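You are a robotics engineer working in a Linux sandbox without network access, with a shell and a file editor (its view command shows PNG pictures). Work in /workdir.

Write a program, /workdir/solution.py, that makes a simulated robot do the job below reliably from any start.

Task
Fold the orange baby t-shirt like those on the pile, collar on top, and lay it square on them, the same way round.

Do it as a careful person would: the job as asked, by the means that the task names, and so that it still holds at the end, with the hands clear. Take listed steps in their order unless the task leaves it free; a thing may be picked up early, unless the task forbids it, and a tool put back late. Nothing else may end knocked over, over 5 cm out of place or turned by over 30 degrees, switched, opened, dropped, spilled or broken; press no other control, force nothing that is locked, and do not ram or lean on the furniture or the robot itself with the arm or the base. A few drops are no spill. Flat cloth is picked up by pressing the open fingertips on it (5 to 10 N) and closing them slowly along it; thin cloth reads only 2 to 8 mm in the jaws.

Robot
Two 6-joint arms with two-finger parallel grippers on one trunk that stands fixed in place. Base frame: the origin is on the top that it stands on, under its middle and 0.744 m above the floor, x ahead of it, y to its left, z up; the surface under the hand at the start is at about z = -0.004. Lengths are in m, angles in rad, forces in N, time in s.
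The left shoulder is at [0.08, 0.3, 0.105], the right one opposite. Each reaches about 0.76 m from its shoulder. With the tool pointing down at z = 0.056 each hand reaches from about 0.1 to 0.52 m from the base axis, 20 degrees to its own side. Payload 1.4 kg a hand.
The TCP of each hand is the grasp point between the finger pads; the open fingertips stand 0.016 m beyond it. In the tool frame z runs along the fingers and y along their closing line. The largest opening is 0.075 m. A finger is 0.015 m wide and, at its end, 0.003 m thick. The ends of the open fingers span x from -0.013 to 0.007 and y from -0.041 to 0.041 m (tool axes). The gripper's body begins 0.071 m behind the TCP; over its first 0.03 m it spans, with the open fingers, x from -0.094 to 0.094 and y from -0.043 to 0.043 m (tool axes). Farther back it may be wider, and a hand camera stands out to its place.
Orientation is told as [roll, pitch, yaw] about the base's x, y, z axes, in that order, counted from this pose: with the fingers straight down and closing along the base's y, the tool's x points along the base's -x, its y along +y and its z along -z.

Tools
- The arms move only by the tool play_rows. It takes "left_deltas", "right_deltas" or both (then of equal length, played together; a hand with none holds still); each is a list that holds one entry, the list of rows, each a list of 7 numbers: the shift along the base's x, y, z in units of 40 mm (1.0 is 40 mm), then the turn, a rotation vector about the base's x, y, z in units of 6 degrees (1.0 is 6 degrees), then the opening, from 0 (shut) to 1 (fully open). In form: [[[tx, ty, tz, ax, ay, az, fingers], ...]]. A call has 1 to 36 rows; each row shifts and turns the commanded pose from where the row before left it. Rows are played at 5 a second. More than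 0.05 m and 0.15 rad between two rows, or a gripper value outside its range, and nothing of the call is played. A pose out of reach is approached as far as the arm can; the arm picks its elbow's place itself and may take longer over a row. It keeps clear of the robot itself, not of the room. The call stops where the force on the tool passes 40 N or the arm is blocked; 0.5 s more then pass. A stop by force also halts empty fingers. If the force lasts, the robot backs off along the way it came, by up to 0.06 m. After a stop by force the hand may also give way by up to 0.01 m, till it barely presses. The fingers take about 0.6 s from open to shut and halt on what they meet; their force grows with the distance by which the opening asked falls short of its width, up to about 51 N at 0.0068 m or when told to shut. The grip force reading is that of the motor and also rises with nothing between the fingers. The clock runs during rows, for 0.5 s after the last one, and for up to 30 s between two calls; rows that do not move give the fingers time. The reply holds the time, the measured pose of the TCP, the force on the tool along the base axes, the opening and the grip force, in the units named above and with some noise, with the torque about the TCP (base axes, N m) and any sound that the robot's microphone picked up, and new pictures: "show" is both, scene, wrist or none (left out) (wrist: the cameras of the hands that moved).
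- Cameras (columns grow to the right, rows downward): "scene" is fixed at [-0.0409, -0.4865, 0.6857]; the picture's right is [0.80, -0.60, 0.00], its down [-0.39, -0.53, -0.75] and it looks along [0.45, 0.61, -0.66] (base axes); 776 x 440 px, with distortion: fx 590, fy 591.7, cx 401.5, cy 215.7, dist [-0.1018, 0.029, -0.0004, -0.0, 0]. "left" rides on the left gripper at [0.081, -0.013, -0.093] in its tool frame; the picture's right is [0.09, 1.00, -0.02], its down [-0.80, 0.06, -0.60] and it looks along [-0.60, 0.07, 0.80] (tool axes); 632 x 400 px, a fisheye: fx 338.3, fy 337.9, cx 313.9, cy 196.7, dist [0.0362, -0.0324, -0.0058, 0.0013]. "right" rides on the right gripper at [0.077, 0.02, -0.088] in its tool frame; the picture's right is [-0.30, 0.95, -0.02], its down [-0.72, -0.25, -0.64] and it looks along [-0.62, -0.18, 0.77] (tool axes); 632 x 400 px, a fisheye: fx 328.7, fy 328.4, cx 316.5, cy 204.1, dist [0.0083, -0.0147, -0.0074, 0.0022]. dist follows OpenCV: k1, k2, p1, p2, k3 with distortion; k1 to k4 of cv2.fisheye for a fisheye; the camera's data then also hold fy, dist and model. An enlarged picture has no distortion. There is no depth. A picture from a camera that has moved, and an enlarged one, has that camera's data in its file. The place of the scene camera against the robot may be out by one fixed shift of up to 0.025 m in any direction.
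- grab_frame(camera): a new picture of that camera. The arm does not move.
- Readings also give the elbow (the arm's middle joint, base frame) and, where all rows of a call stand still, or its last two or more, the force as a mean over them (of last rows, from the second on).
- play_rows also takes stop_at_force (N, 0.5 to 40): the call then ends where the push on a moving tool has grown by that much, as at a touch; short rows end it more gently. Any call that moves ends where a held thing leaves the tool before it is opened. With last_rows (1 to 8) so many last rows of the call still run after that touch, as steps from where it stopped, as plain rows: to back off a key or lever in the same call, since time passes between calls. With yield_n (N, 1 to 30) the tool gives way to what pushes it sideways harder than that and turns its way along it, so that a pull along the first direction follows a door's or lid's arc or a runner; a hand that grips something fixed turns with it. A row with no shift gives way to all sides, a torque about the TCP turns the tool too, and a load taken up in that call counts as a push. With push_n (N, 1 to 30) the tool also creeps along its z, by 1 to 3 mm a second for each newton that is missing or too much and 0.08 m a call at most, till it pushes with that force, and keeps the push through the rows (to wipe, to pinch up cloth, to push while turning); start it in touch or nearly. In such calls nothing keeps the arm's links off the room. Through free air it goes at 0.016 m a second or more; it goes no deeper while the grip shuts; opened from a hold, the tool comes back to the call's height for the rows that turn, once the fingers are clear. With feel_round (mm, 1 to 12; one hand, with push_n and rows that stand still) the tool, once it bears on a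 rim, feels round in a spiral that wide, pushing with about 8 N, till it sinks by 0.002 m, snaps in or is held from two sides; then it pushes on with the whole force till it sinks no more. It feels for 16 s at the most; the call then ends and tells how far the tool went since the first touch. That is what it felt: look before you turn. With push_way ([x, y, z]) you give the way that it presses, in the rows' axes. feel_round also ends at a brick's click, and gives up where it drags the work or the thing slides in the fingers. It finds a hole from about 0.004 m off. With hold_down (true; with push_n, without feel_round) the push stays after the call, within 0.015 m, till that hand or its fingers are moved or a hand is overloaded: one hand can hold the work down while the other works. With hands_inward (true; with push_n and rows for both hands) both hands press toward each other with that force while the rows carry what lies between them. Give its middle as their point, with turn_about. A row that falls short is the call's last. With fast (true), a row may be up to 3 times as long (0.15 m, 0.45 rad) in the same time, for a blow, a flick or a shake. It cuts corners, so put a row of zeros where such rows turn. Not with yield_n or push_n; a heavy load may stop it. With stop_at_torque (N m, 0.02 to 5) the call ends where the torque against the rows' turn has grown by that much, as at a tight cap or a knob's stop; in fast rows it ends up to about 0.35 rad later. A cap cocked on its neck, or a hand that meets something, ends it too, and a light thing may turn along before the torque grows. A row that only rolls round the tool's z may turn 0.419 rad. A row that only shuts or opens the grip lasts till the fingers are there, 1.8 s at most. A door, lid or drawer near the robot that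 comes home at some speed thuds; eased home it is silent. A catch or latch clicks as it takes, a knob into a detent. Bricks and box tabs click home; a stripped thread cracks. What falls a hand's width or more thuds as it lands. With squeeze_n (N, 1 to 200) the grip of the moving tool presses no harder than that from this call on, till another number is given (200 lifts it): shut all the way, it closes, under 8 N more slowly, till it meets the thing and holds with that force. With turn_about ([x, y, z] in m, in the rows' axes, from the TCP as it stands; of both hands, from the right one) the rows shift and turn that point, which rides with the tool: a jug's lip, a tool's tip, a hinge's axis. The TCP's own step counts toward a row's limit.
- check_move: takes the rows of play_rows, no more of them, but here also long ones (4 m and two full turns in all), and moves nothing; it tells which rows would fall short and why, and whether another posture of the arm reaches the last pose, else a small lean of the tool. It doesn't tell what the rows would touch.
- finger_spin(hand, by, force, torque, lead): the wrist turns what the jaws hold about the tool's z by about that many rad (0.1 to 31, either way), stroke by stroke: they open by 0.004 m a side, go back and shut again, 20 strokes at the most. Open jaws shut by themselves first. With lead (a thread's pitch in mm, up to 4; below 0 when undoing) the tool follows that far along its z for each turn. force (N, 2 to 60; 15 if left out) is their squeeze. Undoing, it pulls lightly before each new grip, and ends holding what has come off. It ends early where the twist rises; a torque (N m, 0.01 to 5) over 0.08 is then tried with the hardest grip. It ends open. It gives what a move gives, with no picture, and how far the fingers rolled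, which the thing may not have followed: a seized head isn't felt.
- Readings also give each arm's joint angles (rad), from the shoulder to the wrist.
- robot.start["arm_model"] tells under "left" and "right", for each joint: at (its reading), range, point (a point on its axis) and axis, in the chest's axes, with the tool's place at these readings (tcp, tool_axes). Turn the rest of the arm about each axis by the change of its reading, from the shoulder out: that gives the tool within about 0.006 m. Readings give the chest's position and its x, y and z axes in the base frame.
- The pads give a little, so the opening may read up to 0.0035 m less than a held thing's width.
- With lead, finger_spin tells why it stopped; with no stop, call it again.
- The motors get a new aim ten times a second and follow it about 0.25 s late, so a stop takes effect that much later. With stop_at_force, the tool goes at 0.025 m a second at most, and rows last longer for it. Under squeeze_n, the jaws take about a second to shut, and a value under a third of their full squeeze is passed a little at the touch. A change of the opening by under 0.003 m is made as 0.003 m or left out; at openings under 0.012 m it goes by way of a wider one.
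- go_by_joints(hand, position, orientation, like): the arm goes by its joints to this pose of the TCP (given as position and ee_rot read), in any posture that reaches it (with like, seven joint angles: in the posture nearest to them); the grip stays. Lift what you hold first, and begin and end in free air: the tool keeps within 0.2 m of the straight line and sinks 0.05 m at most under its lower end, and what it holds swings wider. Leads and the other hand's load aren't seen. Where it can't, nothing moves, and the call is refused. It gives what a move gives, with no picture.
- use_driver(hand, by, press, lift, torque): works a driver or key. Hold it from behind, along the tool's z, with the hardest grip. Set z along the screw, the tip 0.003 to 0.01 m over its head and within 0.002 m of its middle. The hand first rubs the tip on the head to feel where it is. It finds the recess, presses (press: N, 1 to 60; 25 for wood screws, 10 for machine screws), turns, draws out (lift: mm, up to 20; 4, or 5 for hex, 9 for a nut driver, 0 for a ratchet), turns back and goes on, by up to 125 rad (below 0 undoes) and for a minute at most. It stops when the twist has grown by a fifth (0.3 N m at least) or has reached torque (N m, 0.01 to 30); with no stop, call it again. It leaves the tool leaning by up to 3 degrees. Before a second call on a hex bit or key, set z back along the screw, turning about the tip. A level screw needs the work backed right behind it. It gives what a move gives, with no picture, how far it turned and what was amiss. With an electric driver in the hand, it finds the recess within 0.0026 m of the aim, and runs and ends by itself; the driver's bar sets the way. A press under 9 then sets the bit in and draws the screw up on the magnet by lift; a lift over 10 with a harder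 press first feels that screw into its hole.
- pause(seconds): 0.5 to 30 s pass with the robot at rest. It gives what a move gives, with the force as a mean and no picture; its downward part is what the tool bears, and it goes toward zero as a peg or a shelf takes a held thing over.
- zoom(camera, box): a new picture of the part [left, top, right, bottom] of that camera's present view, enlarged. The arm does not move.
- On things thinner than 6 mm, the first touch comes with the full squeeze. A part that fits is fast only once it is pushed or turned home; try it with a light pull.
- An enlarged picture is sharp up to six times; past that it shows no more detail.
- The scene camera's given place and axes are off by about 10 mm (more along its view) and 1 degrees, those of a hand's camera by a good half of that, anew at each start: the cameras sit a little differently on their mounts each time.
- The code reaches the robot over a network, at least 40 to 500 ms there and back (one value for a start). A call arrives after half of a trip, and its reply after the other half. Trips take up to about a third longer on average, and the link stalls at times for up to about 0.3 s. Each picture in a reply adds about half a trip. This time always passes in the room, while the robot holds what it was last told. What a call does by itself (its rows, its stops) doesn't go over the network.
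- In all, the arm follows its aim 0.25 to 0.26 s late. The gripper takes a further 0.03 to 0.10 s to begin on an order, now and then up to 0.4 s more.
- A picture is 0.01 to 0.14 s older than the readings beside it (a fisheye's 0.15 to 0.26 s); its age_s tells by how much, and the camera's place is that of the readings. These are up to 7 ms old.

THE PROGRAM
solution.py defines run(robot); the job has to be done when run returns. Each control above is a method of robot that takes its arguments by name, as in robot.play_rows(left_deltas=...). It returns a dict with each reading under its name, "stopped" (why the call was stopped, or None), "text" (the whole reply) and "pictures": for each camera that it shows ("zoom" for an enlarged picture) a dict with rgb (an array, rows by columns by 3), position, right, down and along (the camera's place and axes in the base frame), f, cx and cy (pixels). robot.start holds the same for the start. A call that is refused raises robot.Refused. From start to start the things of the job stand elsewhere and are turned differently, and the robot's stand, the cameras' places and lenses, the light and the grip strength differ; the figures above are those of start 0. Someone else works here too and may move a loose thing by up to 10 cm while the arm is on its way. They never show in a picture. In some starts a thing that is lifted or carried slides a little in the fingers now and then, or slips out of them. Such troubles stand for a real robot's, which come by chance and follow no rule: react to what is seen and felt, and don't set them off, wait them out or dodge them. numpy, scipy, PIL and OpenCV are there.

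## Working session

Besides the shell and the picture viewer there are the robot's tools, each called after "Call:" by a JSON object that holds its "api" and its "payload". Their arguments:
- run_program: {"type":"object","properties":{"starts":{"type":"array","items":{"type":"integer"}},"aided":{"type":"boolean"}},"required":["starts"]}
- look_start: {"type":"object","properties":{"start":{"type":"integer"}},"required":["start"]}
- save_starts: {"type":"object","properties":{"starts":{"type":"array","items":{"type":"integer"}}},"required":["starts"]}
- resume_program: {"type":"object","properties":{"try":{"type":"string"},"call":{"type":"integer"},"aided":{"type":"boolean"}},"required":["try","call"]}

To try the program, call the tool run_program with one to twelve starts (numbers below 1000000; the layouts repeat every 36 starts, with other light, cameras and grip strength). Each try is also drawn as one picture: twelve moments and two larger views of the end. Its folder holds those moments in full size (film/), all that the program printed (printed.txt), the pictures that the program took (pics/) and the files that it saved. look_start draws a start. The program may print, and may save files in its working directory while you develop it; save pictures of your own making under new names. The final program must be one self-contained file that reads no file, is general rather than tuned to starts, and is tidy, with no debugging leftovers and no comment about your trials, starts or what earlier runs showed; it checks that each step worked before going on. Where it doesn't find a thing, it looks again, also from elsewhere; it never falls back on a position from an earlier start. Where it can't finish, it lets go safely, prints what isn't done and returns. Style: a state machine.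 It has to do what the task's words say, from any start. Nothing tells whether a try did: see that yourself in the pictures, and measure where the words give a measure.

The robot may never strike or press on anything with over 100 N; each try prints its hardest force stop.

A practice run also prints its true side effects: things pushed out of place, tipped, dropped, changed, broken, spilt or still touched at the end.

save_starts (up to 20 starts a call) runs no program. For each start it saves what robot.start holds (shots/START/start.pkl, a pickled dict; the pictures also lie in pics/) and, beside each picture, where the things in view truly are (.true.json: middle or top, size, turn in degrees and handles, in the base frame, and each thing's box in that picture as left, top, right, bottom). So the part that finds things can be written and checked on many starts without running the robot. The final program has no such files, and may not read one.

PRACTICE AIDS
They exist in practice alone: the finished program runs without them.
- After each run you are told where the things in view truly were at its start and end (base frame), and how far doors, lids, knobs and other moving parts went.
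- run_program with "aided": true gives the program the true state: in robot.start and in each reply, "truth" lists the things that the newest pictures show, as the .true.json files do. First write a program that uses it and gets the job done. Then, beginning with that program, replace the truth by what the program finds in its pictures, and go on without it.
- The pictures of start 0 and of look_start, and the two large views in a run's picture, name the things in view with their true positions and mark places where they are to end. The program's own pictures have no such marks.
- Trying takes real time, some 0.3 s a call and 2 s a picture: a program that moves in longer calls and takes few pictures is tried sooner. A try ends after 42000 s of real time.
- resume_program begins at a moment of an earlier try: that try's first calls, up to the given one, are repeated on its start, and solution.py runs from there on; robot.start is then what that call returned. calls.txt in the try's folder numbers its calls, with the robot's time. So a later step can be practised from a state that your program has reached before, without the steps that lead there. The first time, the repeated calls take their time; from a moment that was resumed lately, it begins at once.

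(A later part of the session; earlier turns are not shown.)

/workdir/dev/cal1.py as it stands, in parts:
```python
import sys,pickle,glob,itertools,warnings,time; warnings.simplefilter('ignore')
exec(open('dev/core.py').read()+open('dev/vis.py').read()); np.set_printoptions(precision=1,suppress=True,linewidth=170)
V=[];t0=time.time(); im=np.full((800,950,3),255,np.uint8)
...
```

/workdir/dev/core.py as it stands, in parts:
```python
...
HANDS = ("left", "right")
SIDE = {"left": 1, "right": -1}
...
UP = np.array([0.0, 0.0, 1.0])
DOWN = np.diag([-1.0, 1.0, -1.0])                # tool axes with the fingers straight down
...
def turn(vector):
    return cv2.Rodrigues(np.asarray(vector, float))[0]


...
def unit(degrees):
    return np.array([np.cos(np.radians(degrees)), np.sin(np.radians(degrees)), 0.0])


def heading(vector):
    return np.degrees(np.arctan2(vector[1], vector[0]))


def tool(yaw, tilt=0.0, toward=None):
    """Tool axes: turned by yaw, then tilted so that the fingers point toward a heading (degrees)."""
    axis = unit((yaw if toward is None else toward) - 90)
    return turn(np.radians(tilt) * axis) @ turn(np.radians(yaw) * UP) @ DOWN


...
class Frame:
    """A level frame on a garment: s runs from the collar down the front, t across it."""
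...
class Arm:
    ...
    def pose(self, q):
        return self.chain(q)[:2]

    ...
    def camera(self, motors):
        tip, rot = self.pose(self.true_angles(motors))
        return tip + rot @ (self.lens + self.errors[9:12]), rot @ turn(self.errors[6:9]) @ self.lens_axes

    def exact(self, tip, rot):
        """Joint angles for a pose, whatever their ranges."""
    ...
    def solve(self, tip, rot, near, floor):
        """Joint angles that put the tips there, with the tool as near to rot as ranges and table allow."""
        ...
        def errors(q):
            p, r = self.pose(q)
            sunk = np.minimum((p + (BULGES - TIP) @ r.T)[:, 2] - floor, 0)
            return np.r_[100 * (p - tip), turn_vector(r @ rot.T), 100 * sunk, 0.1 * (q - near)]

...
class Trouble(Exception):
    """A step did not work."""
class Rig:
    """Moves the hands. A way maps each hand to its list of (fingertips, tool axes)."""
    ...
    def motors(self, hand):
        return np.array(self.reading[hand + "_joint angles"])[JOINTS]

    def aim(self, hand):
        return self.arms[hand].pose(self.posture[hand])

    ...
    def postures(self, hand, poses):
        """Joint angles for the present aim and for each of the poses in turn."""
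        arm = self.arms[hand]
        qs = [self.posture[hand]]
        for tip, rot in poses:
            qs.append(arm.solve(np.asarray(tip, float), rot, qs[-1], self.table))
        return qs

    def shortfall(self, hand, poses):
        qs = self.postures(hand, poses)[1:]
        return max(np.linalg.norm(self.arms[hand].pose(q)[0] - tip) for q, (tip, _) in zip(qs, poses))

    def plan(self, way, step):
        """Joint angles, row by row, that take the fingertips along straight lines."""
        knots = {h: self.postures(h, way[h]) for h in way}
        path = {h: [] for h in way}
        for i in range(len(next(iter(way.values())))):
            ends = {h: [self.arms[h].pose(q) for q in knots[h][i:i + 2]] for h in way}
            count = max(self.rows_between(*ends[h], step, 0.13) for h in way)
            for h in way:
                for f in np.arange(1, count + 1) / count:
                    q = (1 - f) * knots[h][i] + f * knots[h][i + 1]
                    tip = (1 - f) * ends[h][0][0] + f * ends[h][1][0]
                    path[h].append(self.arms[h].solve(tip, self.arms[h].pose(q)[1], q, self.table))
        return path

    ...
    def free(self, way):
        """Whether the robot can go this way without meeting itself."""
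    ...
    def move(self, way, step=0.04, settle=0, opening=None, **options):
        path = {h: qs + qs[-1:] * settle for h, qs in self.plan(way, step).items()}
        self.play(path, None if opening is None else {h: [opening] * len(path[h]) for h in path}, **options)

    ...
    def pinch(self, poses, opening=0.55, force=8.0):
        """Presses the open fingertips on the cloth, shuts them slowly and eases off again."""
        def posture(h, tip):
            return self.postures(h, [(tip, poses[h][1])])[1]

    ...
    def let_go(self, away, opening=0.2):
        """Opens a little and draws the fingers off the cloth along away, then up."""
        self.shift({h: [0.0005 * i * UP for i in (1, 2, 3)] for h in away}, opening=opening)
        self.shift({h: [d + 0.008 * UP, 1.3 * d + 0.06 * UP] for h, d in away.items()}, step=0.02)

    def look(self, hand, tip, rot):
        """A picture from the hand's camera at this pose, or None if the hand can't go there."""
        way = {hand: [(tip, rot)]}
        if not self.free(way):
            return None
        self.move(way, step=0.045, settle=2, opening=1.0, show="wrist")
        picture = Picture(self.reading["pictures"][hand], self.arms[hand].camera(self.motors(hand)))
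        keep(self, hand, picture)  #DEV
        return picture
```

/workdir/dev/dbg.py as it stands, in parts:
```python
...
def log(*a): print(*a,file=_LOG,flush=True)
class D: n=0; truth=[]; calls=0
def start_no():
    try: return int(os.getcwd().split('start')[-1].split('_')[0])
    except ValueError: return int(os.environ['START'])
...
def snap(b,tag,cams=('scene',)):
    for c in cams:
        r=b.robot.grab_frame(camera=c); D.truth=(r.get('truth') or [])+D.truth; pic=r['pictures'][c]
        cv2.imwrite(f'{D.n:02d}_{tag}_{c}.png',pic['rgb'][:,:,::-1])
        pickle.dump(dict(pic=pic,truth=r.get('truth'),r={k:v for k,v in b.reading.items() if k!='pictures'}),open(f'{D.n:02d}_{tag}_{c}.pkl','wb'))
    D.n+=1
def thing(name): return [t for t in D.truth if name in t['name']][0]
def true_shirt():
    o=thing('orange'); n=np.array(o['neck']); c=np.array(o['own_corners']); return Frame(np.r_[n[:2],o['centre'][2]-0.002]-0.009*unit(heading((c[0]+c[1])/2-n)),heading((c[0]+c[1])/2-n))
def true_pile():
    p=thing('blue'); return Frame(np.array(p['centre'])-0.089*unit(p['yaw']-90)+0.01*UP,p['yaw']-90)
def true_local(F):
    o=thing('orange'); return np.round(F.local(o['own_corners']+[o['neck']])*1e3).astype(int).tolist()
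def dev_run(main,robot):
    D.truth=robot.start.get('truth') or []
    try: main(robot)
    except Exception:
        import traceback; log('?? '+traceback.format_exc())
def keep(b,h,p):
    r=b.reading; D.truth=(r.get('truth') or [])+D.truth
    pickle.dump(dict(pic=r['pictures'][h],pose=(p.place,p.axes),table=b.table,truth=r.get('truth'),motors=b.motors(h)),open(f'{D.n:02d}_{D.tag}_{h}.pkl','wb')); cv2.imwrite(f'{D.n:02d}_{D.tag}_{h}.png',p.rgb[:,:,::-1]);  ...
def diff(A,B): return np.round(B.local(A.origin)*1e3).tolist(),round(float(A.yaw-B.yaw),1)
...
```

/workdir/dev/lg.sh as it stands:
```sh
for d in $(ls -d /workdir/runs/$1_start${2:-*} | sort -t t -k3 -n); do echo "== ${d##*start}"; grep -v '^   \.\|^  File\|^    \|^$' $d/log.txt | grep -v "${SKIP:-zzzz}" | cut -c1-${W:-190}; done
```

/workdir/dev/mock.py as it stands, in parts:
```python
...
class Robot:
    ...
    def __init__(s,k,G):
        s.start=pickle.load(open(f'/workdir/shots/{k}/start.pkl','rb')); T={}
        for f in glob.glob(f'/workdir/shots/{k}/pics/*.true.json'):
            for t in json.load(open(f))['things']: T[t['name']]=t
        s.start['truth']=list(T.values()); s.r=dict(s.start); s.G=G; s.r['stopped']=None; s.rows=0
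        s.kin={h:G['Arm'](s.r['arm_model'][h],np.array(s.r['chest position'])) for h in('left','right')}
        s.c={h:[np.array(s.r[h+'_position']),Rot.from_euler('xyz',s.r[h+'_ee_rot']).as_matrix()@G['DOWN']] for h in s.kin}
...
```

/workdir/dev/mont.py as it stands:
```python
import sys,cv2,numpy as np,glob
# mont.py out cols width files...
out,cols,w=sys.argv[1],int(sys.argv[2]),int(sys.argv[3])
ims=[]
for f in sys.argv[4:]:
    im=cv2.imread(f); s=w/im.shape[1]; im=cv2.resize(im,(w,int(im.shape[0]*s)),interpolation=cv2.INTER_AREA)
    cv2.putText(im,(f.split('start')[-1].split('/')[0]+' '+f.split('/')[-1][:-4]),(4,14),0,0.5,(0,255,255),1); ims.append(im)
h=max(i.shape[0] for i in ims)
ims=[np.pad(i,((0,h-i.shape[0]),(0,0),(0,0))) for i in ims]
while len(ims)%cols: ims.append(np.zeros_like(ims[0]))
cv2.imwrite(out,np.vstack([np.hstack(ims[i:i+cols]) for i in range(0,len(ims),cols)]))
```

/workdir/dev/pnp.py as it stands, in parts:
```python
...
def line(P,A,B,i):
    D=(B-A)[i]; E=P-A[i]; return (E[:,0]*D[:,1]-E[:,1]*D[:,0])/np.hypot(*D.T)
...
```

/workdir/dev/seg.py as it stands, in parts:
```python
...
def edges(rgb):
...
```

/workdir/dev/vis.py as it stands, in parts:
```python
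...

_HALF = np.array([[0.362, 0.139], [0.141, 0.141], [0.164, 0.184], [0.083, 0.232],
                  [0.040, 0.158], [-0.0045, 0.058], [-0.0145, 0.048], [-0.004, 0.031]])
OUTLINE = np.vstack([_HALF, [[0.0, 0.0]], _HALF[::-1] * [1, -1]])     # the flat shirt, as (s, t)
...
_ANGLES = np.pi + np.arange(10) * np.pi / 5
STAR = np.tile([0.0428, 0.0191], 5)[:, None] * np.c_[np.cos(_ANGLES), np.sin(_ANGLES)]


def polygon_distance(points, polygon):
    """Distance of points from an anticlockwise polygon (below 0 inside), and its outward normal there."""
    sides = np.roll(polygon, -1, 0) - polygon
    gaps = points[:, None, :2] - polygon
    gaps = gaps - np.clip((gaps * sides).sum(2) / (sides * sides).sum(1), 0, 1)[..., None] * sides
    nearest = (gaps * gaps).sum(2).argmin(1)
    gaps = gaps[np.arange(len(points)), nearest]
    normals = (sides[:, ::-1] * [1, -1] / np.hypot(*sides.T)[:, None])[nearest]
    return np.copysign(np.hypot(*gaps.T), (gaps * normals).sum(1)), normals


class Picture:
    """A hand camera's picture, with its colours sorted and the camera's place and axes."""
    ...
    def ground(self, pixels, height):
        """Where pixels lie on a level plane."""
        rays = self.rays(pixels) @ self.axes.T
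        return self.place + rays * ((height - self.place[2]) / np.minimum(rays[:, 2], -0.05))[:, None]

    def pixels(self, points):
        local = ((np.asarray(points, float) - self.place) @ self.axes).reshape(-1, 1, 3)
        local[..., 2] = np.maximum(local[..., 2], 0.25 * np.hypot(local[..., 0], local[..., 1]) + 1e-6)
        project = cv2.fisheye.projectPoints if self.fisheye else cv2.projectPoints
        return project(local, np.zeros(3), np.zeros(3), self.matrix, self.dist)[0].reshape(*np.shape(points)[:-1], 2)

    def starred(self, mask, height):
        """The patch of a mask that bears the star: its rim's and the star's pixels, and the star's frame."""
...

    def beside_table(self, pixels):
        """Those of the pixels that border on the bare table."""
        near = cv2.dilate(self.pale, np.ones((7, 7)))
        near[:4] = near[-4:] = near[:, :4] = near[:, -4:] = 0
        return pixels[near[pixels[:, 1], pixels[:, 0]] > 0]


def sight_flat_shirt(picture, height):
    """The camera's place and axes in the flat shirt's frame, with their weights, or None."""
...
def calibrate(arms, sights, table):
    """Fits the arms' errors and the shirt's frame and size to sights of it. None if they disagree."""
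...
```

```bash
cd /workdir
python3 - <<'E'
s=open('dev/vis.py').read()
s=s.replace('''[[0.362, 0.139], [0.141, 0.141], [0.164, 0.184], [0.083, 0.232],
                  [0.040, 0.158], [-0.0045, 0.058], [-0.0145, 0.048], [-0.004, 0.031]]''','''[[0.344, 0.132], [0.134, 0.134], [0.1555, 0.175], [0.079, 0.220],
                  [0.038, 0.150], [-0.004, 0.055], [-0.014, 0.046], [-0.004, 0.0295]]''').replace('0.1216','0.1153').replace('0.0428, 0.0191','0.0406, 0.0181')
open('dev/vis.py','w').write(s)
s=open('dev/dbg.py').read().replace("-0.009*unit(heading((c[0]+c[1])/2-n))",""); open('dev/dbg.py','w').write(s)
E
cat > dev/tv.py <<'E'
import sys,pickle,os
exec(open('/workdir/dev/core.py').read()+open('/workdir/dev/vis.py').read())
# tv.py cols px what dz half files... : top views in the frame of the true pile (what=blue) or round the shirt (orange); dz over its top
def top(f,what,dz,half,px):
    d=pickle.load(open(f,'rb')); c=Picture(d['pic'],d.get('pose')); T=[t for t in (d.get('truth') or []) if what in t['name']]
    if not T: T=[t for t in d['all'] if what in t['name']]
    o=T[0]; F=Frame(np.array(o['centre'])+(.01+dz)*UP,o['yaw']-90) if what=='blue' else Frame(o['centre'][:2]+[d['table']+dz],d.get('yaw',0))
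    g=np.linspace(half,-half,px); S,Tt=np.meshgrid(g,g,indexing='ij'); uv=c.pixels(F(S[...,None],Tt[...,None])).astype(np.float32)
    im=cv2.remap(c.rgb,uv[...,0],uv[...,1],cv2.INTER_LINEAR)[:,:,::-1].copy(); P=lambda s,t:(int((half-t)/2/half*px),int((half-s)/2/half*px))
    L=.089 if what=='blue' else .178; cv2.rectangle(im,P(L,.0815),P(-L,-.0815),(0,255,0),1)
    cv2.putText(im,f.split('/')[-2].split('start')[-1]+' '+f.split('/')[-1][:-4],(4,14),0,0.5,(0,0,255),1); return im
if __name__=='__main__':
    cols=int(sys.argv[1]); ims=[top(f,sys.argv[3],float(sys.argv[4]),float(sys.argv[5]),int(sys.argv[2])) for f in sys.argv[6:]]
    while len(ims)%cols: ims.append(ims[0]*0)
    cv2.imwrite('/workdir/dev/m.png',np.vstack([np.hstack(ims[i:i+cols]) for i in range(0,len(ims),cols)]))
E
python3 dev/tv.py 3 440 blue 0 .14 runs/021_start4/*pile*.pkl; python3 dev/mont.py dev/m2.png 3 440 runs/021_start4/*pile*.png;  python3 -c "
import cv2,numpy as np; cv2.imwrite('dev/m.png',np.vstack([cv2.imread('dev/m.png'),cv2.imread('dev/m2.png')]))"
```

```text
(no output)
```

View /workdir/dev/m.png

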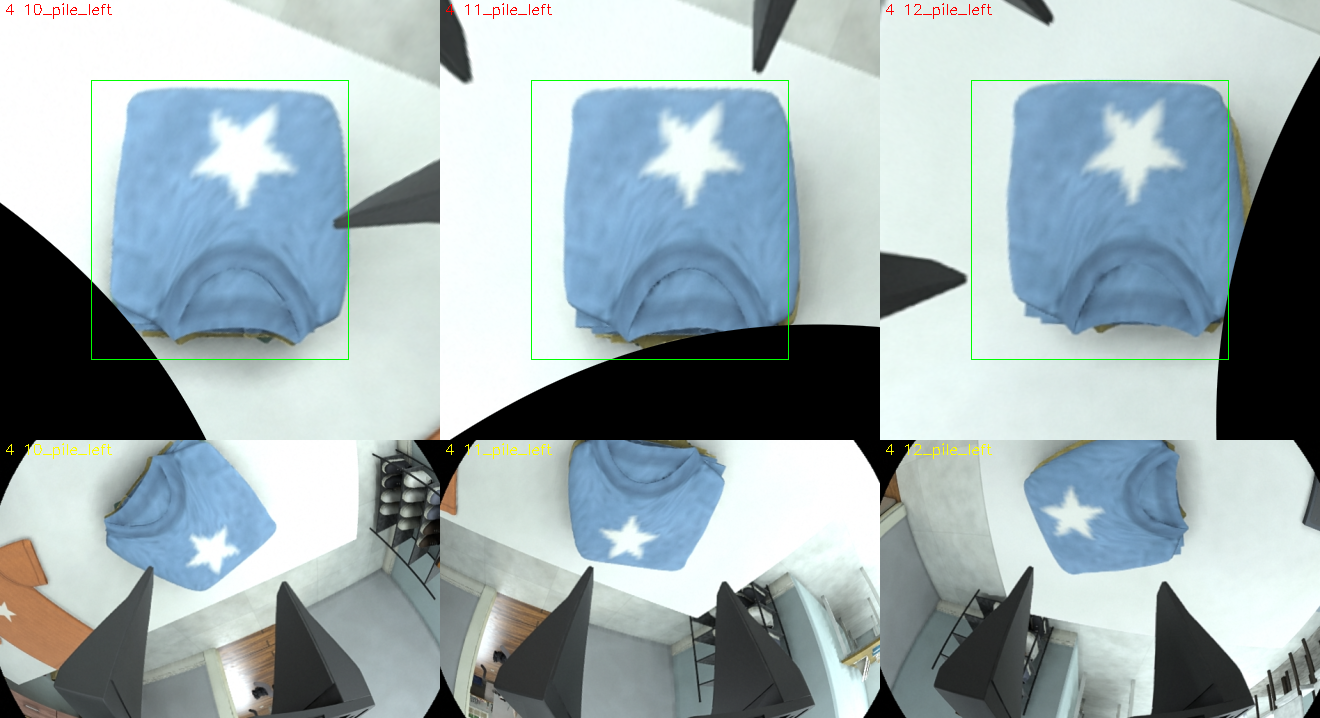

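```bash
cd /workdir; python3 - <<'E'
s=open('dev/core.py').read()
a=s.index('    def look(self')
s=s[:a]+'''    def travel(self, way, **options):
        """Goes through free air, one hand after the other if they can't go together."""
        if self.free(way):
            self.move(way, step=0.045, **options)
            return True
        for hand in way if len(way) > 1 else ():
            if self.travel({hand: way[hand]}, **options):
                return self.travel({h: way[h] for h in way if h != hand}, **options)
        return False

    def look(self, hand, target, yaw, distance=0.31):
        """A picture of the target from the hand's camera, facing along yaw; None if the hand can't go there."""
        arm = self.arms[hand]
        sight = arm.lens_axes @ [0.0, -0.29, 0.957]          # the middle of the view above the fingers
        rot = tool(yaw - heading(DOWN @ arm.lens_axes[:, 2]))
        for _ in range(4):
            tip = target - rot @ (arm.lens + distance * sight)
            tip[2] = max(tip[2], self.table + 0.12)
            rot = arm.pose(self.postures(hand, [(tip, rot)])[1])[1]
        if not self.travel({hand: [(tip, rot)]}, settle=2, opening=1.0, show="wrist"):
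            return None
        picture = Picture(self.reading["pictures"][hand], arm.camera(self.motors(hand)))
        keep(self, hand, picture)  #DEV
        return picture
'''
open('dev/core.py','w').write(s)
s=open('dev/vis.py').read()
s+='''

def locate_pile(pictures, table):
    """The frame of the top of the pile, from pictures taken from different sides; None if it isn't seen."""
    finds = [(p, p.starred(p.blue, table + 0.055)) for p in pictures if p]
    finds = [(p, *found) for p, found in finds if found]
    if len(finds) < 2:
        return None
    rays = [(star.origin - p.place) / np.linalg.norm(star.origin - p.place) for p, _, _, star in finds]
    across = [np.eye(3) - np.outer(ray, ray) for ray in rays]
    star = np.linalg.solve(sum(across), sum(m @ find[0].place for m, find in zip(across, finds)))
    if max(np.linalg.norm(m @ (star - find[0].place)) for m, find in zip(across, finds)) > 0.005:
        return None
    points = np.vstack([p.ground(p.clear(rim)[::3], star[2] - 0.006) for p, rim, _, _ in finds])
    middle = np.r_[cv2.minAreaRect(points[:, :2].astype(np.float32))[0], 0]
    frame = Frame(star - PILE_STAR_AT * unit(heading(star - middle)), heading(star - middle))
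    for scale in np.geomspace(0.015, 0.004, 12):
        local = frame.local(points)
        gap, normal = polygon_distance(local, PILE_OUTLINE)
        slope = np.c_[normal, local[:, 0] * normal[:, 1] - local[:, 1] * normal[:, 0]]
        weight = 1 / np.hypot(1, gap / scale)
        step = np.linalg.lstsq(slope * weight[:, None], gap * weight, rcond=None)[0]
        frame = Frame(frame(*step[:2]), frame.yaw + np.degrees(step[2]))
    log('pile fit', np.mean(abs(gap) < 0.008).round(2), 'star', (frame.local(star) * 1e3).round(), 'h', round(star[2] - table, 4))  #DEV
    return frame if np.mean(abs(gap) < 0.008) > 0.7 and 0.03 < star[2] - table < 0.09 else None


class Patch:
    """The orange cloth as seen from above in a frame: its extent and its edges."""
    CELL = 0.002

    def __init__(self, picture, frame):
        self.frame = frame
        self.s, self.t = np.arange(-0.12, 0.46, self.CELL), np.arange(-0.26, 0.26, self.CELL)
        pixels = picture.pixels(frame(self.s[:, None, None], self.t[None, :, None])).astype(np.float32)
        mask = cv2.remap(picture.orange, pixels, None, cv2.INTER_NEAREST)
        contours = cv2.findContours(mask, cv2.RETR_EXTERNAL, cv2.CHAIN_APPROX_NONE)[0]
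        if not contours:
            raise Trouble("the shirt is not where it was laid")
        self.mask = cv2.drawContours(np.zeros_like(mask), [max(contours, key=cv2.contourArea)], 0, 1, -1) > 0
        self.area = self.mask.sum() * self.CELL ** 2
        broad = self.s[self.mask.sum(1) * self.CELL > 0.07]
        self.ends = (broad[0], broad[-1]) if len(broad) else (0.0, 0.0)

    def sides(self, first, last):
        """s, and t of the right and the left edge, between two values of s."""
        rows = (self.s >= first) & (self.s <= last) & self.mask.any(1)
        return self.s[rows], self.t[self.mask[rows].argmax(1)], self.t[::-1][self.mask[rows, ::-1].argmax(1)]

    def own_frame(self):
        """The frame on the cloth's middle line, with its origin at the neck."""
        s, right, left = self.sides(self.ends[0] + 0.03, self.ends[1] - 0.03)
        if len(s) < 20:
            raise Trouble("the shirt is bunched up")
        slope, offset = np.polyfit(s, (right + left) / 2, 1)
        return Frame(self.frame(self.ends[0], offset + slope * self.ends[0]), self.frame.yaw + np.degrees(np.arctan(slope)))
'''
s=s.replace('''

def polygon_distance''','''PILE_OUTLINE = np.array([[0.018, -0.074], [0.06, -0.079], [0.155, -0.071], [0.173, -0.057], [0.173, 0.057],
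                         [0.155, 0.071], [0.06, 0.079], [0.018, 0.074], [0.007, 0.042], [0.013, 0.0], [0.007, -0.042]])
PILE_STAR_AT = 0.127


def polygon_distance''',1)
s=s.replace('''    def beside_table(self''','''    def clear(self, pixels):
        """Those of the pixels that lie neither at the picture's rim nor at the dark fingers."""
        hidden = cv2.dilate((self.light < 0.3).astype(np.uint8), np.ones((7, 7)))
        hidden[:4] = hidden[-4:] = hidden[:, :4] = hidden[:, -4:] = 1
        return pixels[hidden[pixels[:, 1], pixels[:, 0]] == 0]

    def beside_table(self''')
open('dev/vis.py','w').write(s)
E
cat > dev/job.py <<'E'


# ---------------------------------------------------------------- the job

def hold(hand, tip, yaw):
    """The pose of a hand that holds the half fold of a shirt with this heading."""
    raised = np.clip((tip[2] - 0.08) / 0.18, 0, 1)
    if hand == "right":
        return tip, tool(yaw + 90, 32 + 28 * raised)
    return tip, turn(np.radians(-55 * raised) * unit(yaw + 90)) @ tool(yaw + 90, 25 - 10 * raised, yaw - 90)


def laying(frame, grips, skew):
    """The way that lays the hanging packet down on a frame, collar end first, along its heading plus skew."""
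    along = unit(frame.yaw + skew)
    lead = 0.075 * abs(np.sin(np.radians(skew)))
    way = {}
    for h in HANDS:
        end, extra = frame(PAR['sf'], grips[h]), (grips[h] - np.mean(list(grips.values()))) * np.sin(np.radians(skew))
        way[h] = [hold(h, end - (back + extra * share + more) * along + (up + extra * share + more) * UP, frame.yaw + skew * share)
                  for back, up, share, more in ((PAR['back'] + .005, 0.20, 1, lead / 2), (PAR['back'], 0.15, 1, lead / 2), (0.122, 0.115, 1, 0),
                                                (0.042, 0.05, 0.7, 0), (0, 0.018, 0, 0))]
    return way


def drawn_back(frame, hitch, direction, distance):
    """Where a packet has to lie, so that a straight pull on the hitch (s, t) brings it to frame."""
    lead = heading(frame(*hitch) - frame(0.089, 0))
    swing = 2 * np.degrees(np.arctan(np.tan(np.radians(lead - direction) / 2) * np.exp(distance / PAR['L'])))
    yaw = frame.yaw + direction + swing - lead
    return Frame(Frame(frame(*hitch) - distance * unit(direction), yaw)(-hitch[0], -hitch[1]), yaw)


class Job:
    def __init__(self, robot):
        self.rig = Rig(robot)
        self.shirt = self.strip = self.pile = None

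    def park(self, *hands):
        self.rig.travel({h: [([0.30, 0.28 * SIDE[h], 0.16], tool(0, 12))] for h in hands})

    def survey(self):
        rig, sights = self.rig, []
        star = np.array([0.28, 0.04, rig.table])
        for hand in HANDS[::-1]:
            for yaw, distance in ((-25, 0.33), (25, 0.25), (-50, 0.28), (-110, 0.25)):
                picture = rig.look(hand, star, yaw * SIDE[hand], distance)
                sight = picture and sight_flat_shirt(picture, rig.table)
                if sight and sight["fit"] > 0.8:
                    sights.append(dict(sight, hand=hand, motors=rig.motors(hand)))
                    star = picture.starred(picture.orange, rig.table)[2].origin
                else: log('no sight', hand, yaw, sight and sight['fit'])  #DEV
            if hand == "right":
                self.park(hand)
        self.shirt, self.size = calibrate(rig.arms, sights, rig.table)
        for h in HANDS:
            rig.posture[h] = rig.posture[h] + rig.arms[h].errors[:6]
        self.shirt.origin[2] -= 0.002
        rig.table = self.shirt.origin[2]
        if D.truth: log('shirt', diff(self.shirt, true_shirt()))  #DEV
        return self.find_pile

    def find_pile(self):
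        rig = self.rig
        D.tag = 'pile'  #DEV
        picture = rig.look("left", np.array([0.33, 0.42, rig.table + 0.055]), 20, 0.33)
        count, _, stats, middles = cv2.connectedComponentsWithStats(picture.blue)
        middle = picture.starred(picture.blue, rig.table + 0.055)
        middle = picture.ground(middle[0], rig.table + 0.055).mean(0) if middle else true_pile()(.089, 0)
        facing = heading(middle - rig.arms["left"].base)
        self.pile = locate_pile([rig.look("left", middle, facing + d, 0.25) for d in (60, -60)], rig.table)
        if D.truth: log('pile', diff(self.pile, true_pile()))  #DEV
        return self.fold_sides

    def fold_sides(self):
        rig, shirt = self.rig, self.shirt
        lay = Frame([0.16, 0.075, rig.table], -22)
        at, half = {"left": 0.024, "right": 0.328}, dict(zip(HANDS, PAR['w']))
        taut = {h: at[h] - 0.004 * SIDE[h] for h in HANDS}
        rig.travel({"left": [([0.27, 0.2, 0.14], tool(0))], "right": [([0.42, -0.2, 0.12], tool(0, 10))]})
        first = -1 if shirt(0.024, -0.075)[1] > 0.0 else 1
        for lean, side in [(lean, side) for lean in (0, 12, 24) for side in (first, -first)]:
            spots = {h: shirt(at[h], side * half[h]) for h in HANDS}
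            reach = np.linalg.norm(spots["right"] - rig.arms["right"].base)
            rots = {"left": tool(shirt.yaw, lean, shirt.yaw - 90),
                    "right": tool(shirt.yaw, np.interp(reach, [0.42, 0.5, 0.58, 0.64], [0, 15, 30, 38]))}
            lift = {h: [(shirt(at[h], side * 0.03, 0.15), rots[h]),
                        ((shirt(at[h], 0, 0.27) + lay(at[h], 0, 0.27)) / 2, tool((shirt.yaw + lay.yaw) / 2)),
                        (lay(taut[h], side * 0.07, 0.315), tool(lay.yaw))] for h in HANDS}
            if rig.free({h: [(spots[h] + z * UP, rots[h]) for z in (0.06, -0.02)] + lift[h] for h in HANDS}):
                break
        else:
            raise Trouble("the hands can't get at the shirt's side")
        log('side', side, 'lean', lean)  #DEV
        rig.pinch({h: (spots[h], rots[h]) for h in HANDS})
        rig.move(lift, step=0.025, settle=2)
        rig.move({h: [(lay(taut[h], side * t, z), tool(lay.yaw)) for t, z in (
            (0.07, 0.21 + w), (-w - 0.005, 2 * w - 0.005), (0.04 - w, 2 * w - 0.035), (w - 0.04, 0.04), (w - 0.005, 0.012))]
            for h, w in half.items()}, step=0.02)
        rig.let_go({h: side * 0.015 * lay.v for h in HANDS})
        self.strip = lay
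        return self.check_strip

    def check_strip(self):
        rig, lay = self.rig, self.strip
        D.tag = 'strip'  #DEV
        rig.travel({"left": [(lay(0.08, 0.2, 0.16), tool(lay.yaw + 70))]})
        patch = Patch(rig.look("right", lay(0.17, 0), lay.yaw + 90), Frame(lay(0, 0, 0.005), lay.yaw))
        self.strip = patch.own_frame()
        self.strip.origin[2] = rig.table
        s, right, left = patch.sides(patch.ends[0] + 0.03, patch.ends[1] - 0.02)
        log('strip', np.round(patch.ends, 3), np.round((left - right)[::20] * 1e3), diff(self.strip, lay), D.truth and true_local(self.strip))  #DEV
        return self.stack

    def stack(self):
        rig, strip, pile = self.rig, self.strip, self.pile
        grips = dict(zip(HANDS, PAR['T']))
        across = lambda frame, s, z, wider=0.0: {h: [hold(h, frame(s, grips[h] + wider * SIDE[h], z), frame.yaw)] for h in HANDS}
        join = lambda *ways: {h: [pose for way in ways for pose in way[h]] for h in HANDS}
        rig.travel(across(strip, 0.17, 0.09, 0.03))
        while not rig.free(join(across(strip, 0.17, 0.03), across(strip, 0.17, -0.02))) and grips["left"] < 0.07:
            grips = {h: grips[h] + 0.004 * SIDE[h] for h in HANDS}
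        rig.pinch({h: w[0] for h, w in across(strip, 0.17, 0).items()}, PAR['op'], PAR['F'])
        grips = {h: grips[h] + 0.003 * SIDE[h] for h in HANDS}
        hitch, direction, distance = (PAR['sf'], grips["left"]), heading(pile(0.15, 0) - rig.arms["right"].base), 0.0
        while True:
            landing = drawn_back(pile, hitch, direction, distance)
            short = rig.shortfall("right", laying(landing, grips, 0)["right"][-1:])
            if short < 0.002 or distance > 0.25:
                break
            distance += short
        skew = next((k for k in range(0, 30, 5) if rig.shortfall("right", laying(landing, grips, k)["right"][1:]) < 0.005), 30)
        log('draw', round(distance, 3), 'turn', round(landing.yaw - pile.yaw), 'skew', skew)  #DEV
        down = laying(landing, grips, skew)
        over = (down["left"][0][0] + down["right"][0][0]) / 2
        lifted = strip(0.14, 0) * [1, 1, 0] + over * UP
        carry = join(across(strip, 0.16, 0.09), across(strip, 0.14, 0.18),
                     *[across(Frame(lifted + f * (over - lifted), strip.yaw + f * (landing.yaw + skew - strip.yaw)), 0, 0)
                       for f in (0, 0.25, 0.5, 0.75)], {h: down[h][:1] for h in HANDS})
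        if not rig.free(join(carry, down)):
            raise Trouble("no way to the pile")
        rig.move(carry, step=0.025, settle=2)
        snap(rig, 'over', ('scene', 'right')); log('hang', D.truth and true_local(Frame(over, landing.yaw + skew)))  #DEV
        sag = {h: np.clip(rig.aim(h)[0] - rig.tip(h), -0.02, 0.02) * [0, 0, 0.5] for h in HANDS}
        rig.move({h: [(p + sag[h], r) for p, r in down[h]] for h in HANDS}, step=0.02)
        snap(rig, 'laid')  #DEV
        rig.let_go({h: -0.02 * rig.aim(h)[1][:, 2] for h in (["right"] if distance > 0.008 else HANDS)}, 0.3)
        rig.travel({"right": [([0.35, 0.0, 0.16], tool(50, 50))]}, opening=1.0)
        if distance > 0.008:
            snap(rig, 'one', ('right',))  #DEV
            rig.move({"left": [hold("left", pile(*hitch, 0.02), pile.yaw)]}, step=0.012)
            snap(rig, 'dragged', ('right',))  #DEV
            rig.let_go({"left": 0.01 * pile.u}, 0.3)
        return self.check_stack

    def check_stack(self):
        rig, pile = self.rig, self.pile
        D.tag = 'end'  #DEV
        facing = heading(pile(0.089, 0) - rig.arms["left"].base)
        for d in (60, -60):
            rig.look("left", pile(0.089, 0, 0.015), facing + d, 0.27)
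        if D.truth: log('end', true_local(true_pile()), 'top', round(thing('orange')['top_z'] - true_pile().origin[2], 3), 'mid', np.round(true_pile().local(thing('orange')['centre']) * 1e3), 'blue', diff(true_pile(), D.pile0))  #DEV
        return None


def main(robot):
    state = Job(robot).survey
    while state:
        state = state()
E
cat > dev/par.py <<'E'
PAR=dict(w=(.075,.069),T=(.047,-.047),op=.8,F=12,sf=.152,back=.167,L=.15)
PAR.update({}.get(start_no(),{}))
def run(robot): dev_run(main,robot)
E
sed -i "s/^    try: main(robot)/    try:\n        D.pile0=D.truth and true_pile(); main(robot)/" dev/dbg.py
echo 'cd /workdir; cat dev/dbg.py dev/core.py dev/vis.py dev/job.py dev/par.py > solution.py; python3 -m py_compile solution.py' > dev/mk.sh; bash dev/mk.sh
```

```text
(no output)
```

Call:
{"api": "run_program", "payload": {"starts": [29,19], "aided": true}}

```text
start 29: the program ran to its end; ended at 137 s after 65 calls; force stops 0; side effects: none; picture: runs/022_start29/film.png
truly, at the start (base frame, m): orange baby t-shirt middle [0.357, 0.122, -0.003], its own corners (two of the hem, then the upper outer ends) [[0.539, -0.013, -0.004], [0.539, 0.257, -0.001], [0.269, 0.331, -0.003], [0.269, -0.087, -0.003]], the middle of its top edge [0.196, 0.122, -0.004], 100% lying open; folded blue baby t-shirt middle [0.44, 0.491, 0.044], turned 116.0 degrees; folded yellow baby t-shirt middle [0.439, 0.483, 0.024], turned 117.0 degrees; folded green baby t-shirt middle [0.441, 0.489, 0.004], turned 114.0 degrees
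truly, at the end (base frame, m): orange baby t-shirt middle [0.462, 0.488, 0.064], its own corners (two of the hem, then the upper outer ends) [[0.452, 0.39, 0.046], [0.379, 0.486, 0.062], [0.424, 0.456, 0.06], [0.409, 0.474, 0.065]], the middle of its top edge [0.377, 0.444, 0.053], 32% lying open; folded blue baby t-shirt middle [0.45, 0.506, 0.044], turned 117.0 degrees; folded yellow baby t-shirt middle [0.439, 0.483, 0.024], turned 117.0 degrees; folded green baby t-shirt middle [0.441, 0.489, 0.004], turned 114.0 degrees

start 19: the program ran to its end; ended at 87 s after 48 calls; force stops 0; side effects: baby tee is still touched; picture: runs/022_start19/film.png
truly, at the start (base frame, m): orange baby t-shirt middle [0.302, 0.106, -0.004], its own corners (two of the hem, then the upper outer ends) [[0.496, -0.012, -0.004], [0.471, 0.256, -0.002], [0.196, 0.307, -0.003], [0.234, -0.11, -0.003]], the middle of its top edge [0.142, 0.092, -0.004], 100% lying open; folded blue baby t-shirt middle [0.353, 0.526, 0.044], turned 70.0 degrees; folded yellow baby t-shirt middle [0.35, 0.531, 0.024], turned 72.0 degrees; folded green baby t-shirt middle [0.357, 0.535, 0.004], turned 69.0 degrees
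truly, at the end (base frame, m): orange baby t-shirt middle [0.217, 0.075, 0.014], its own corners (two of the hem, then the upper outer ends) [[0.323, 0.071, -0.005], [0.217, 0.166, -0.002], [0.146, 0.093, -0.005], [0.191, 0.086, -0.005]], the middle of its top edge [0.148, 0.095, 0.022], 25% lying open; folded yellow baby t-shirt middle [0.35, 0.531, 0.024], turned 72.0 degrees; folded green baby t-shirt middle [0.357, 0.535, 0.004], turned 69.0 degrees; folded blue baby t-shirt middle [0.353, 0.526, 0.044], turned 70.0 degrees
```

```bash
cd /workdir; bash dev/lg.sh 022
```

```text
== 19
calib [6. 1. 1. 5. 6. 4. 4. 5.] size 0.987 [-0.  -0.1 -0.1  2.   1.6 -1.6] [ 0.1 -0.1 -0.2 -4.2 -0.4 -1.1]
shirt ([1.0, 3.0, 2.0], 1.0)
pile fit 0.99 star [126.  -9.   0.] h 0.0544
pile ([-7.0, -2.0, -4.0], 2.4)
   chk right hand would fall short: row 7 (row 7: the arm would meet the other arm; short by 0.01 m and 0.017 rad; another posture of the arm reaches the last pose)
side 1 lean 0
shut left w=0.0034 off=[ 2. -1.  0.] right w=0.0 off=[ -3. -11.  -0.]
strip [-0.03   0.124] [156. 184. 124.] ([-30.0, 51.0, 0.0], -9.6) [[168, 45, 0], [36, 62, 0], [18, -37, -1], [59, -19, -1], [15, -33, 24]]
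shut left w=0.0 off=[-10.   8.  -3.] right w=0.0 off=[-5. -7. -1.]
draw 0.067 turn -21 skew 20
   chk left hand would fall short: row 19 (row 19: the arm would meet the other arm; short by 0.011 m and 0.017 rad; another posture of the arm reaches the last pose)
right hand
?? Traceback (most recent call last):
<run_path>.Trouble: no way to the pile
== 29
calib [4. 3. 4. 6. 3. 4. 6. 4.] size 0.991 [-0.   0.   0.   0.9 -2.1 -0.9] [ 0.1 -0.  -0.1 -1.5  0.4 -0.3]
shirt ([-1.0, -1.0, 0.0], -0.2)
pile fit 1.0 star [126.  -7.   0.] h 0.0548
pile ([-4.0, -0.0, -4.0], 0.0)
side -1 lean 0
shut left w=0.0034 off=[ 0.  3. -3.] right w=0.0031 off=[-3. -0.  1.]
strip [-0.004  0.334] [156. 132. 156. 158. 156. 152. 146. 140.] ([-4.0, -4.0, 0.0], -0.2) [[333, -43, 1], [331, 13, 1], [80, -38, 0], [70, 49, 8], [1, -4, 1]]
shut left w=0.0049 off=[-2.  5. -5.] right w=0.0065 off=[-1. -1.  5.]
draw 0.116 turn 3 skew 0
hang [[10, -43, -129], [29, 43, -132], [23, -10, -98], [6, 10, -104], [7, -1, -149]]
end [[38, -104, -8], [17, 14, 8], [43, -33, 6], [38, -10, 11], [-4, -22, -1]] top 0.034 mid [ 92. -21.  10.] blue ([16.0, 8.0, 0.0], 1.0)
```

```bash
cd /workdir; cat > dev/show.sh <<'E'
# show.sh "top-view pkl glob" "raw png glob" [cols] [px]
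cd /workdir; C=${3:-4}; P=${4:-380}; python3 dev/tv.py $C $P ${WHAT:-blue} ${DZ:-0.008} ${HALF:-.15} $1; python3 dev/mont.py dev/m2.png $C $P $2;  python3 -c "
import cv2,numpy as np; cv2.imwrite('dev/m.png',np.vstack([cv2.imread('dev/m.png'),cv2.imread('dev/m2.png')]))"
E
R=runs/022_start29; bash dev/show.sh "$R/*end*.pkl $R/1*pile*.pkl" "$R/*over_r*.png $R/*one*.png $R/*dragged*.png $R/*end*.png runs/022_start19/film/0[6-8]*"; grep -A3 -B6 "shut left w=0.0034" runs/022_start19/log.txt | cut -c1-120; ls runs/022_start19/film
```

```text
   . 13 43.6 ('l', [-4, 9, 1], 0, 74.9) ('r', [-2, -1, 0], -2, 74.9)
   chk right hand would fall short: row 7 (row 7: the arm would meet the other arm; short by 0.01 m and 0.017 rad; anoth
side 1 lean 0
   . 14 47.4 ('l', [0, 3, 5], 2, 41.0) ('r', [-1, 1, 4], -1, 41.0)
   . 15 49.2 ('l', [2, -3, 6], 2, 41.0) ('r', [15, 17, 49], 6, 41.0)
   . 16 51.5 ('l', [2, -5, 7], 5, 3.4) ('r', [24, 19, 59], 7, 0.0)
shut left w=0.0034 off=[ 2. -1.  0.] right w=0.0 off=[ -3. -11.  -0.]
   . 17 52.8 ('l', [-2, 4, -6], -1, 3.4) ('r', [1, -4, -1], 0, 0.0)
   . 18 57.1 ('l', [-1, 0, -9], -2, 3.4) ('r', [5, 3, -21], -2, 0.0)
   . 19 62.9 ('l', [-5, -4, 1], 0, 3.4) ('r', [-3, -5, 7], -1, 0.0)
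00_0s.png
01_6s.png
02_12s.png
03_25s.png
04_33s.png
05_41s.png
06_47s.png
07_53s.png
08_63s.png
09_77s.png
10_82s.png
11_87s.png
```

View /workdir/dev/m.png

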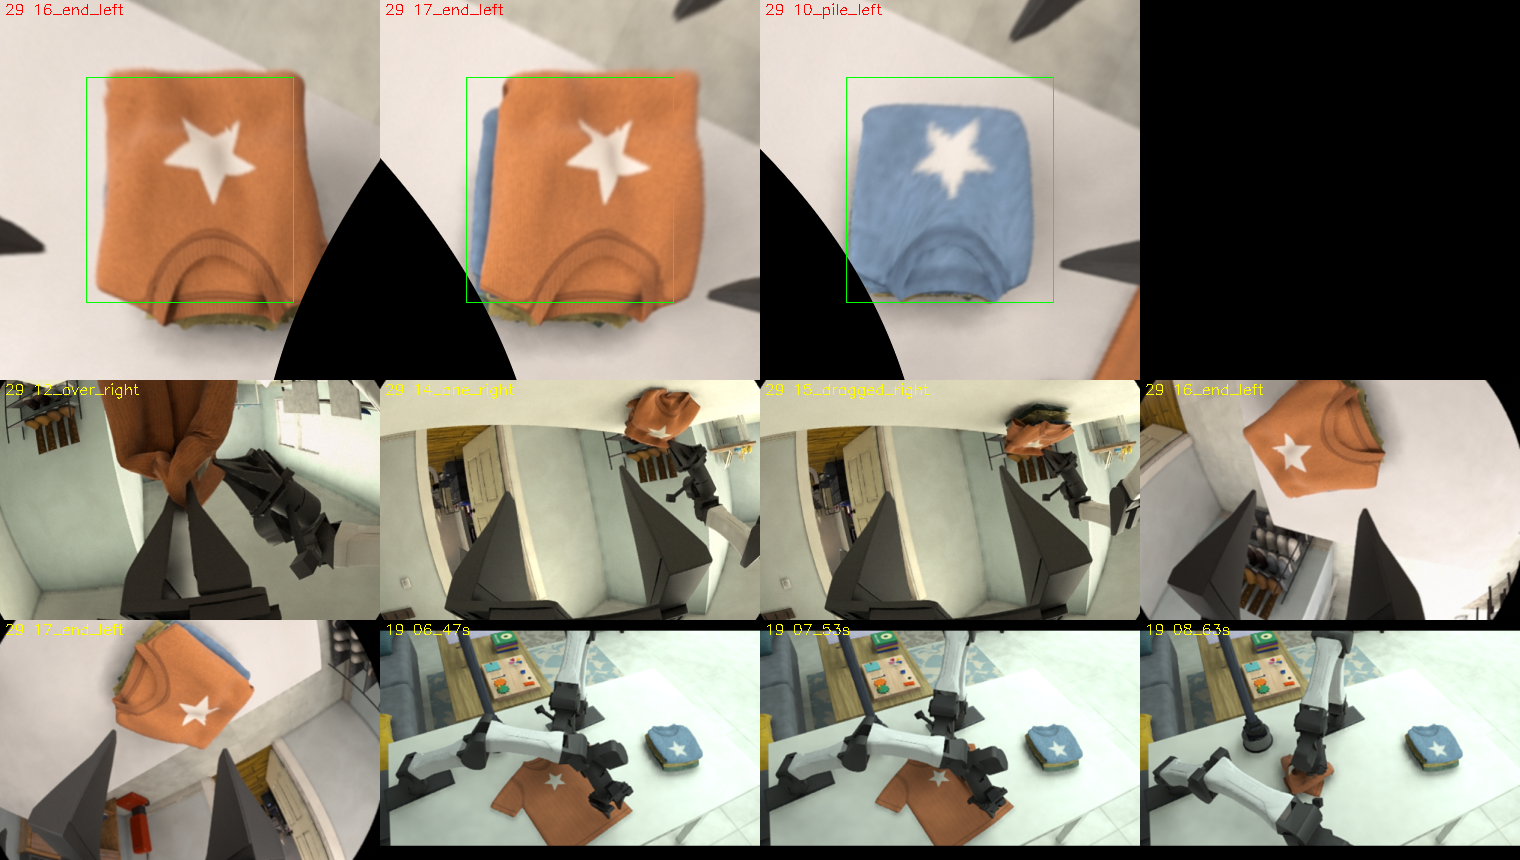

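```bash
cd /workdir
python3 - <<'E'
s=open('dev/core.py').read()
s=s.replace('''    def plan(self, way, step):''','''    def level_grip(self, hand, tip, yaw, least_tilt=0):
        """Tool axes near this yaw with which both fingertips can press at tip, and how awkward they are."""
        arm = self.arms[hand]
        choices = [(abs(twist) + 0.3 * tilt, twist, tilt) for twist in range(-60, 61, 5) for tilt in range(least_tilt, 39, 2)]
        for cost, twist, tilt in sorted(choices):
            q = arm.exact(tip, tool(yaw + twist, tilt))
            if np.all((q > arm.low + 0.05) & (q < arm.high - 0.05)):
                return tool(yaw + twist, tilt), cost
        return None, np.inf

    def plan(self, way, step):''')
open('dev/core.py','w').write(s)
s=open('dev/job.py').read()
a=s.index('def hold('); e=s.index('def drawn_back')
s=s[:a]+'''STRIP_HALF = dict(zip(HANDS, PAR['w']))          # t of the side folds at the shoulder and at the hem
SIDE_GRIP = {"left": 0.026, "right": 0.324}      # s at which the hands take the side fold
HALF_FOLD = PAR['sm']                            # s of the half fold
LEANS = PAR['leans']


def join(*ways):
    return {h: [pose for way in ways for pose in way[h]] for h in ways[0]}


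class Hold:
    """How the hands hold the half fold: at which t, and how the left one leans when it is up."""

    def __init__(self, half_span, lean):
        self.grips = {h: half_span * SIDE[h] for h in HANDS}
        self.lean = lean

    def pose(self, hand, tip, yaw):
        raised = np.clip((tip[2] - 0.06) / 0.16, 0, 1)
        forward, inward, swing = self.lean
        if hand == "right":
            return tip, tool(yaw + 90 + swing * raised, 32 + 38 * raised)
        return tip, turn(np.radians(-forward * raised) * unit(yaw + 90)) @ tool(yaw + 90, 25 + inward * raised, yaw - 90)

    def across(self, frame, s, z, wider=0.003):
        return {h: [self.pose(h, frame(s, t + wider * SIDE[h], z), frame.yaw)] for h, t in self.grips.items()}

    def laying(self, frame, skew):
        """The way that lays the hanging packet down on a frame, collar end first, along its heading plus skew."""
        along, sine = unit(frame.yaw + skew), np.sin(np.radians(skew))
        way = {h: [] for h in HANDS}
        for h, t in self.grips.items():
            for back, up, share, early in PAR['lay']:
                extra = t * sine * share + 0.04 * abs(sine) * early
                tip = frame(PAR['sf'], t + 0.003 * SIDE[h], up + extra) - (back + extra) * along
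                way[h].append(self.pose(h, tip, frame.yaw + skew * share))
        return way

    def carrying(self, strip, down, yaw):
        """The way from the strip on the table to the start of the way down."""
        over = (down["left"][0][0] + down["right"][0][0]) / 2
        lifted = strip(HALF_FOLD, 0) * [1, 1, 0] + over * UP
        return join(self.across(strip, HALF_FOLD, 0.09), self.across(strip, HALF_FOLD, 0.18),
                    *[self.across(Frame(lifted + f * (over - lifted), strip.yaw + f * (yaw - strip.yaw)), 0, 0)
                      for f in (0, 0.25, 0.5, 0.75)], {h: down[h][:1] for h in HANDS})


'''+s[e:]
a=s.index('    def fold_sides('); e=s.index("        rig.pinch({h: (spots[h], rots[h])")
s=s[:a]+'''    def plan_sides(self, lay):
        """The side of the shirt to take, the hands' poses there, and the way up from them."""
        rig, shirt, choices = self.rig, self.shirt, []
        for side in (-1, 1):
            spots = {h: shirt(SIDE_GRIP[h], side * STRIP_HALF[h]) for h in HANDS}
            far, far_cost = rig.level_grip("right", spots["right"], shirt.yaw)
            for twist, tilt in ((0, 0), (0, 16), (-20, 24), (-40, 32), (-60, 34)):
                near, cost = rig.level_grip("left", spots["left"], shirt.yaw + twist, tilt)
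                if near is not None and far is not None:
                    choices.append((cost - twist + far_cost, side, {"left": (spots["left"], near), "right": (spots["right"], far)}))
        for cost, side, poses in sorted(choices, key=lambda choice: choice[0]):
            lift = {h: [(shirt(s, side * 0.03, 0.15), poses[h][1]),
                        ((shirt(s, 0, 0.27) + lay(s, 0, 0.27)) / 2, poses[h][1]),
                        (lay(s - 0.004 * SIDE[h], side * 0.07, 0.315), tool(lay.yaw))] for h, s in SIDE_GRIP.items()}
            if rig.free(join({h: [(p + 0.06 * UP, r), (p - 0.02 * UP, r)] for h, (p, r) in poses.items()}, lift)):
                log('side', side, 'cost', round(cost))  #DEV
                return side, poses, lift
        raise Trouble("the hands can't get at the shirt's side")

    def fold_sides(self):
        rig = self.rig
        lay = Frame([0.16, 0.075, rig.table], -22)
        taut, half = {h: SIDE_GRIP[h] - 0.004 * SIDE[h] for h in HANDS}, STRIP_HALF
        rig.travel({"left": [([0.25, 0.18, 0.14], tool(-10, 10))], "right": [([0.46, -0.18, 0.12], tool(0, 15))]})
        side, poses, lift = self.plan_sides(lay)
'''+s[e:].replace("rig.pinch({h: (spots[h], rots[h]) for h in HANDS})","rig.pinch(poses)")
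a=s.index('    def stack('); e=s.index("        rig.move(carry, step=0.025")
s=s[:a]+'''    def plan_stack(self):
        """How to hold the half fold, the ways to the pile and down on it, and how far is then left to draw."""
        rig, pile = self.rig, self.pile
        direction = heading(pile(0.15, 0) - rig.arms["right"].base)
        for half_span in PAR['T']:
            hold, distance = Hold(half_span, LEANS[0]), 0.0
            while True:
                landing = drawn_back(pile, (PAR['sf'], half_span), direction, distance)
                short = rig.shortfall("right", hold.laying(landing, 0)["right"][-1:])
                if short < 0.002 or distance > 0.25:
                    break
                distance += short
            skews = [k for k in (0, 10, 20, -15, 30, -30) if rig.shortfall("right", hold.laying(landing, k)["right"][1:]) < 0.006]
            for skew in skews or [30]:
                for lean in LEANS:
                    hold = Hold(half_span, lean)
                    down = hold.laying(landing, skew)
                    carry = hold.carrying(self.strip, down, landing.yaw + skew)
                    if rig.free(join(hold.across(self.strip, HALF_FOLD, -0.02, 0), carry, down)):
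                        log('draw', round(distance, 3), 'turn', round(landing.yaw - pile.yaw), 'skew', skew, lean, half_span)  #DEV
                        return hold, carry, down, distance
        raise Trouble("the hands can't get to the pile together")

    def stack(self):
        rig, strip, pile = self.rig, self.strip, self.pile
        rig.travel(Hold(0.08, LEANS[0]).across(strip, HALF_FOLD, 0.08))
        hold, carry, down, distance = self.plan_stack()
        rig.pinch({h: w[0] for h, w in hold.across(strip, HALF_FOLD, 0, 0).items()}, PAR['op'], PAR['F'])
'''+s[e:].replace("true_local(Frame(over, landing.yaw + skew))","true_local(Frame((rig.tip('left')+rig.tip('right'))/2, heading(rig.tip('left')-rig.tip('right'))-90))").replace('hold("left", pile(*hitch, 0.02), pile.yaw)','hold.pose("left", pile(PAR["sf"], hold.grips["left"] + 0.003, 0.02), pile.yaw)')
open('dev/job.py','w').write(s)
import json,glob,numpy as np
L={}
for k in range(36):
    T={}
    for f in glob.glob(f'/workdir/shots/{k}/pics/*.true.json'):
        for t in json.load(open(f))['things']: T[t['name']]=t
    L[k]=[t for n,t in T.items() if 'orange' in n or 'blue' in n]
open('dev/layouts.py','w').write('LAYOUTS='+repr(L)+'\n')
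E
cat > dev/par.py <<'E'
PAR=dict(w=(.075,.069),T=(.047,.056,.065),op=.8,F=12,sf=.152,sm=.17,L=.15,lay=((.172,.20,1,1),(.167,.15,1,1),(.122,.115,1,0),(.042,.05,.7,0),(0,.018,0,0)),
 leans=((55,-10,0),(70,5,15),(85,15,30)))
PAR.update({}.get(start_no(),{}))
def run(robot): dev_run(main,robot)
E
cat > dev/probe.py <<'E'
def main(robot):
    j=Job(robot); b=j.rig; lay=Frame([0.16,0.075,b.table],-22); j.strip=lay
    for what in (0,1):
        b.travel(Hold(0.08, LEANS[0]).across(lay, HALF_FOLD, 0.08) if what else {"left": [([0.25, 0.18, 0.14], tool(-10, 10))], "right": [([0.46, -0.18, 0.12], tool(0, 15))]})
        for k in range(36):
            D.truth=LAYOUTS[k]; j.shirt=true_shirt(); j.pile=true_pile(); log('@',k,round(j.pile.yaw))
            try: j.plan_stack() if what else j.plan_sides(lay)
            except Trouble: log('FAIL')
E
echo 'cd /workdir; cat dev/dbg.py dev/par.py dev/core.py dev/vis.py dev/job.py $* > solution.py; python3 -m py_compile solution.py' > dev/mk.sh; bash dev/mk.sh dev/layouts.py dev/probe.py
```

```text
(no output)
```

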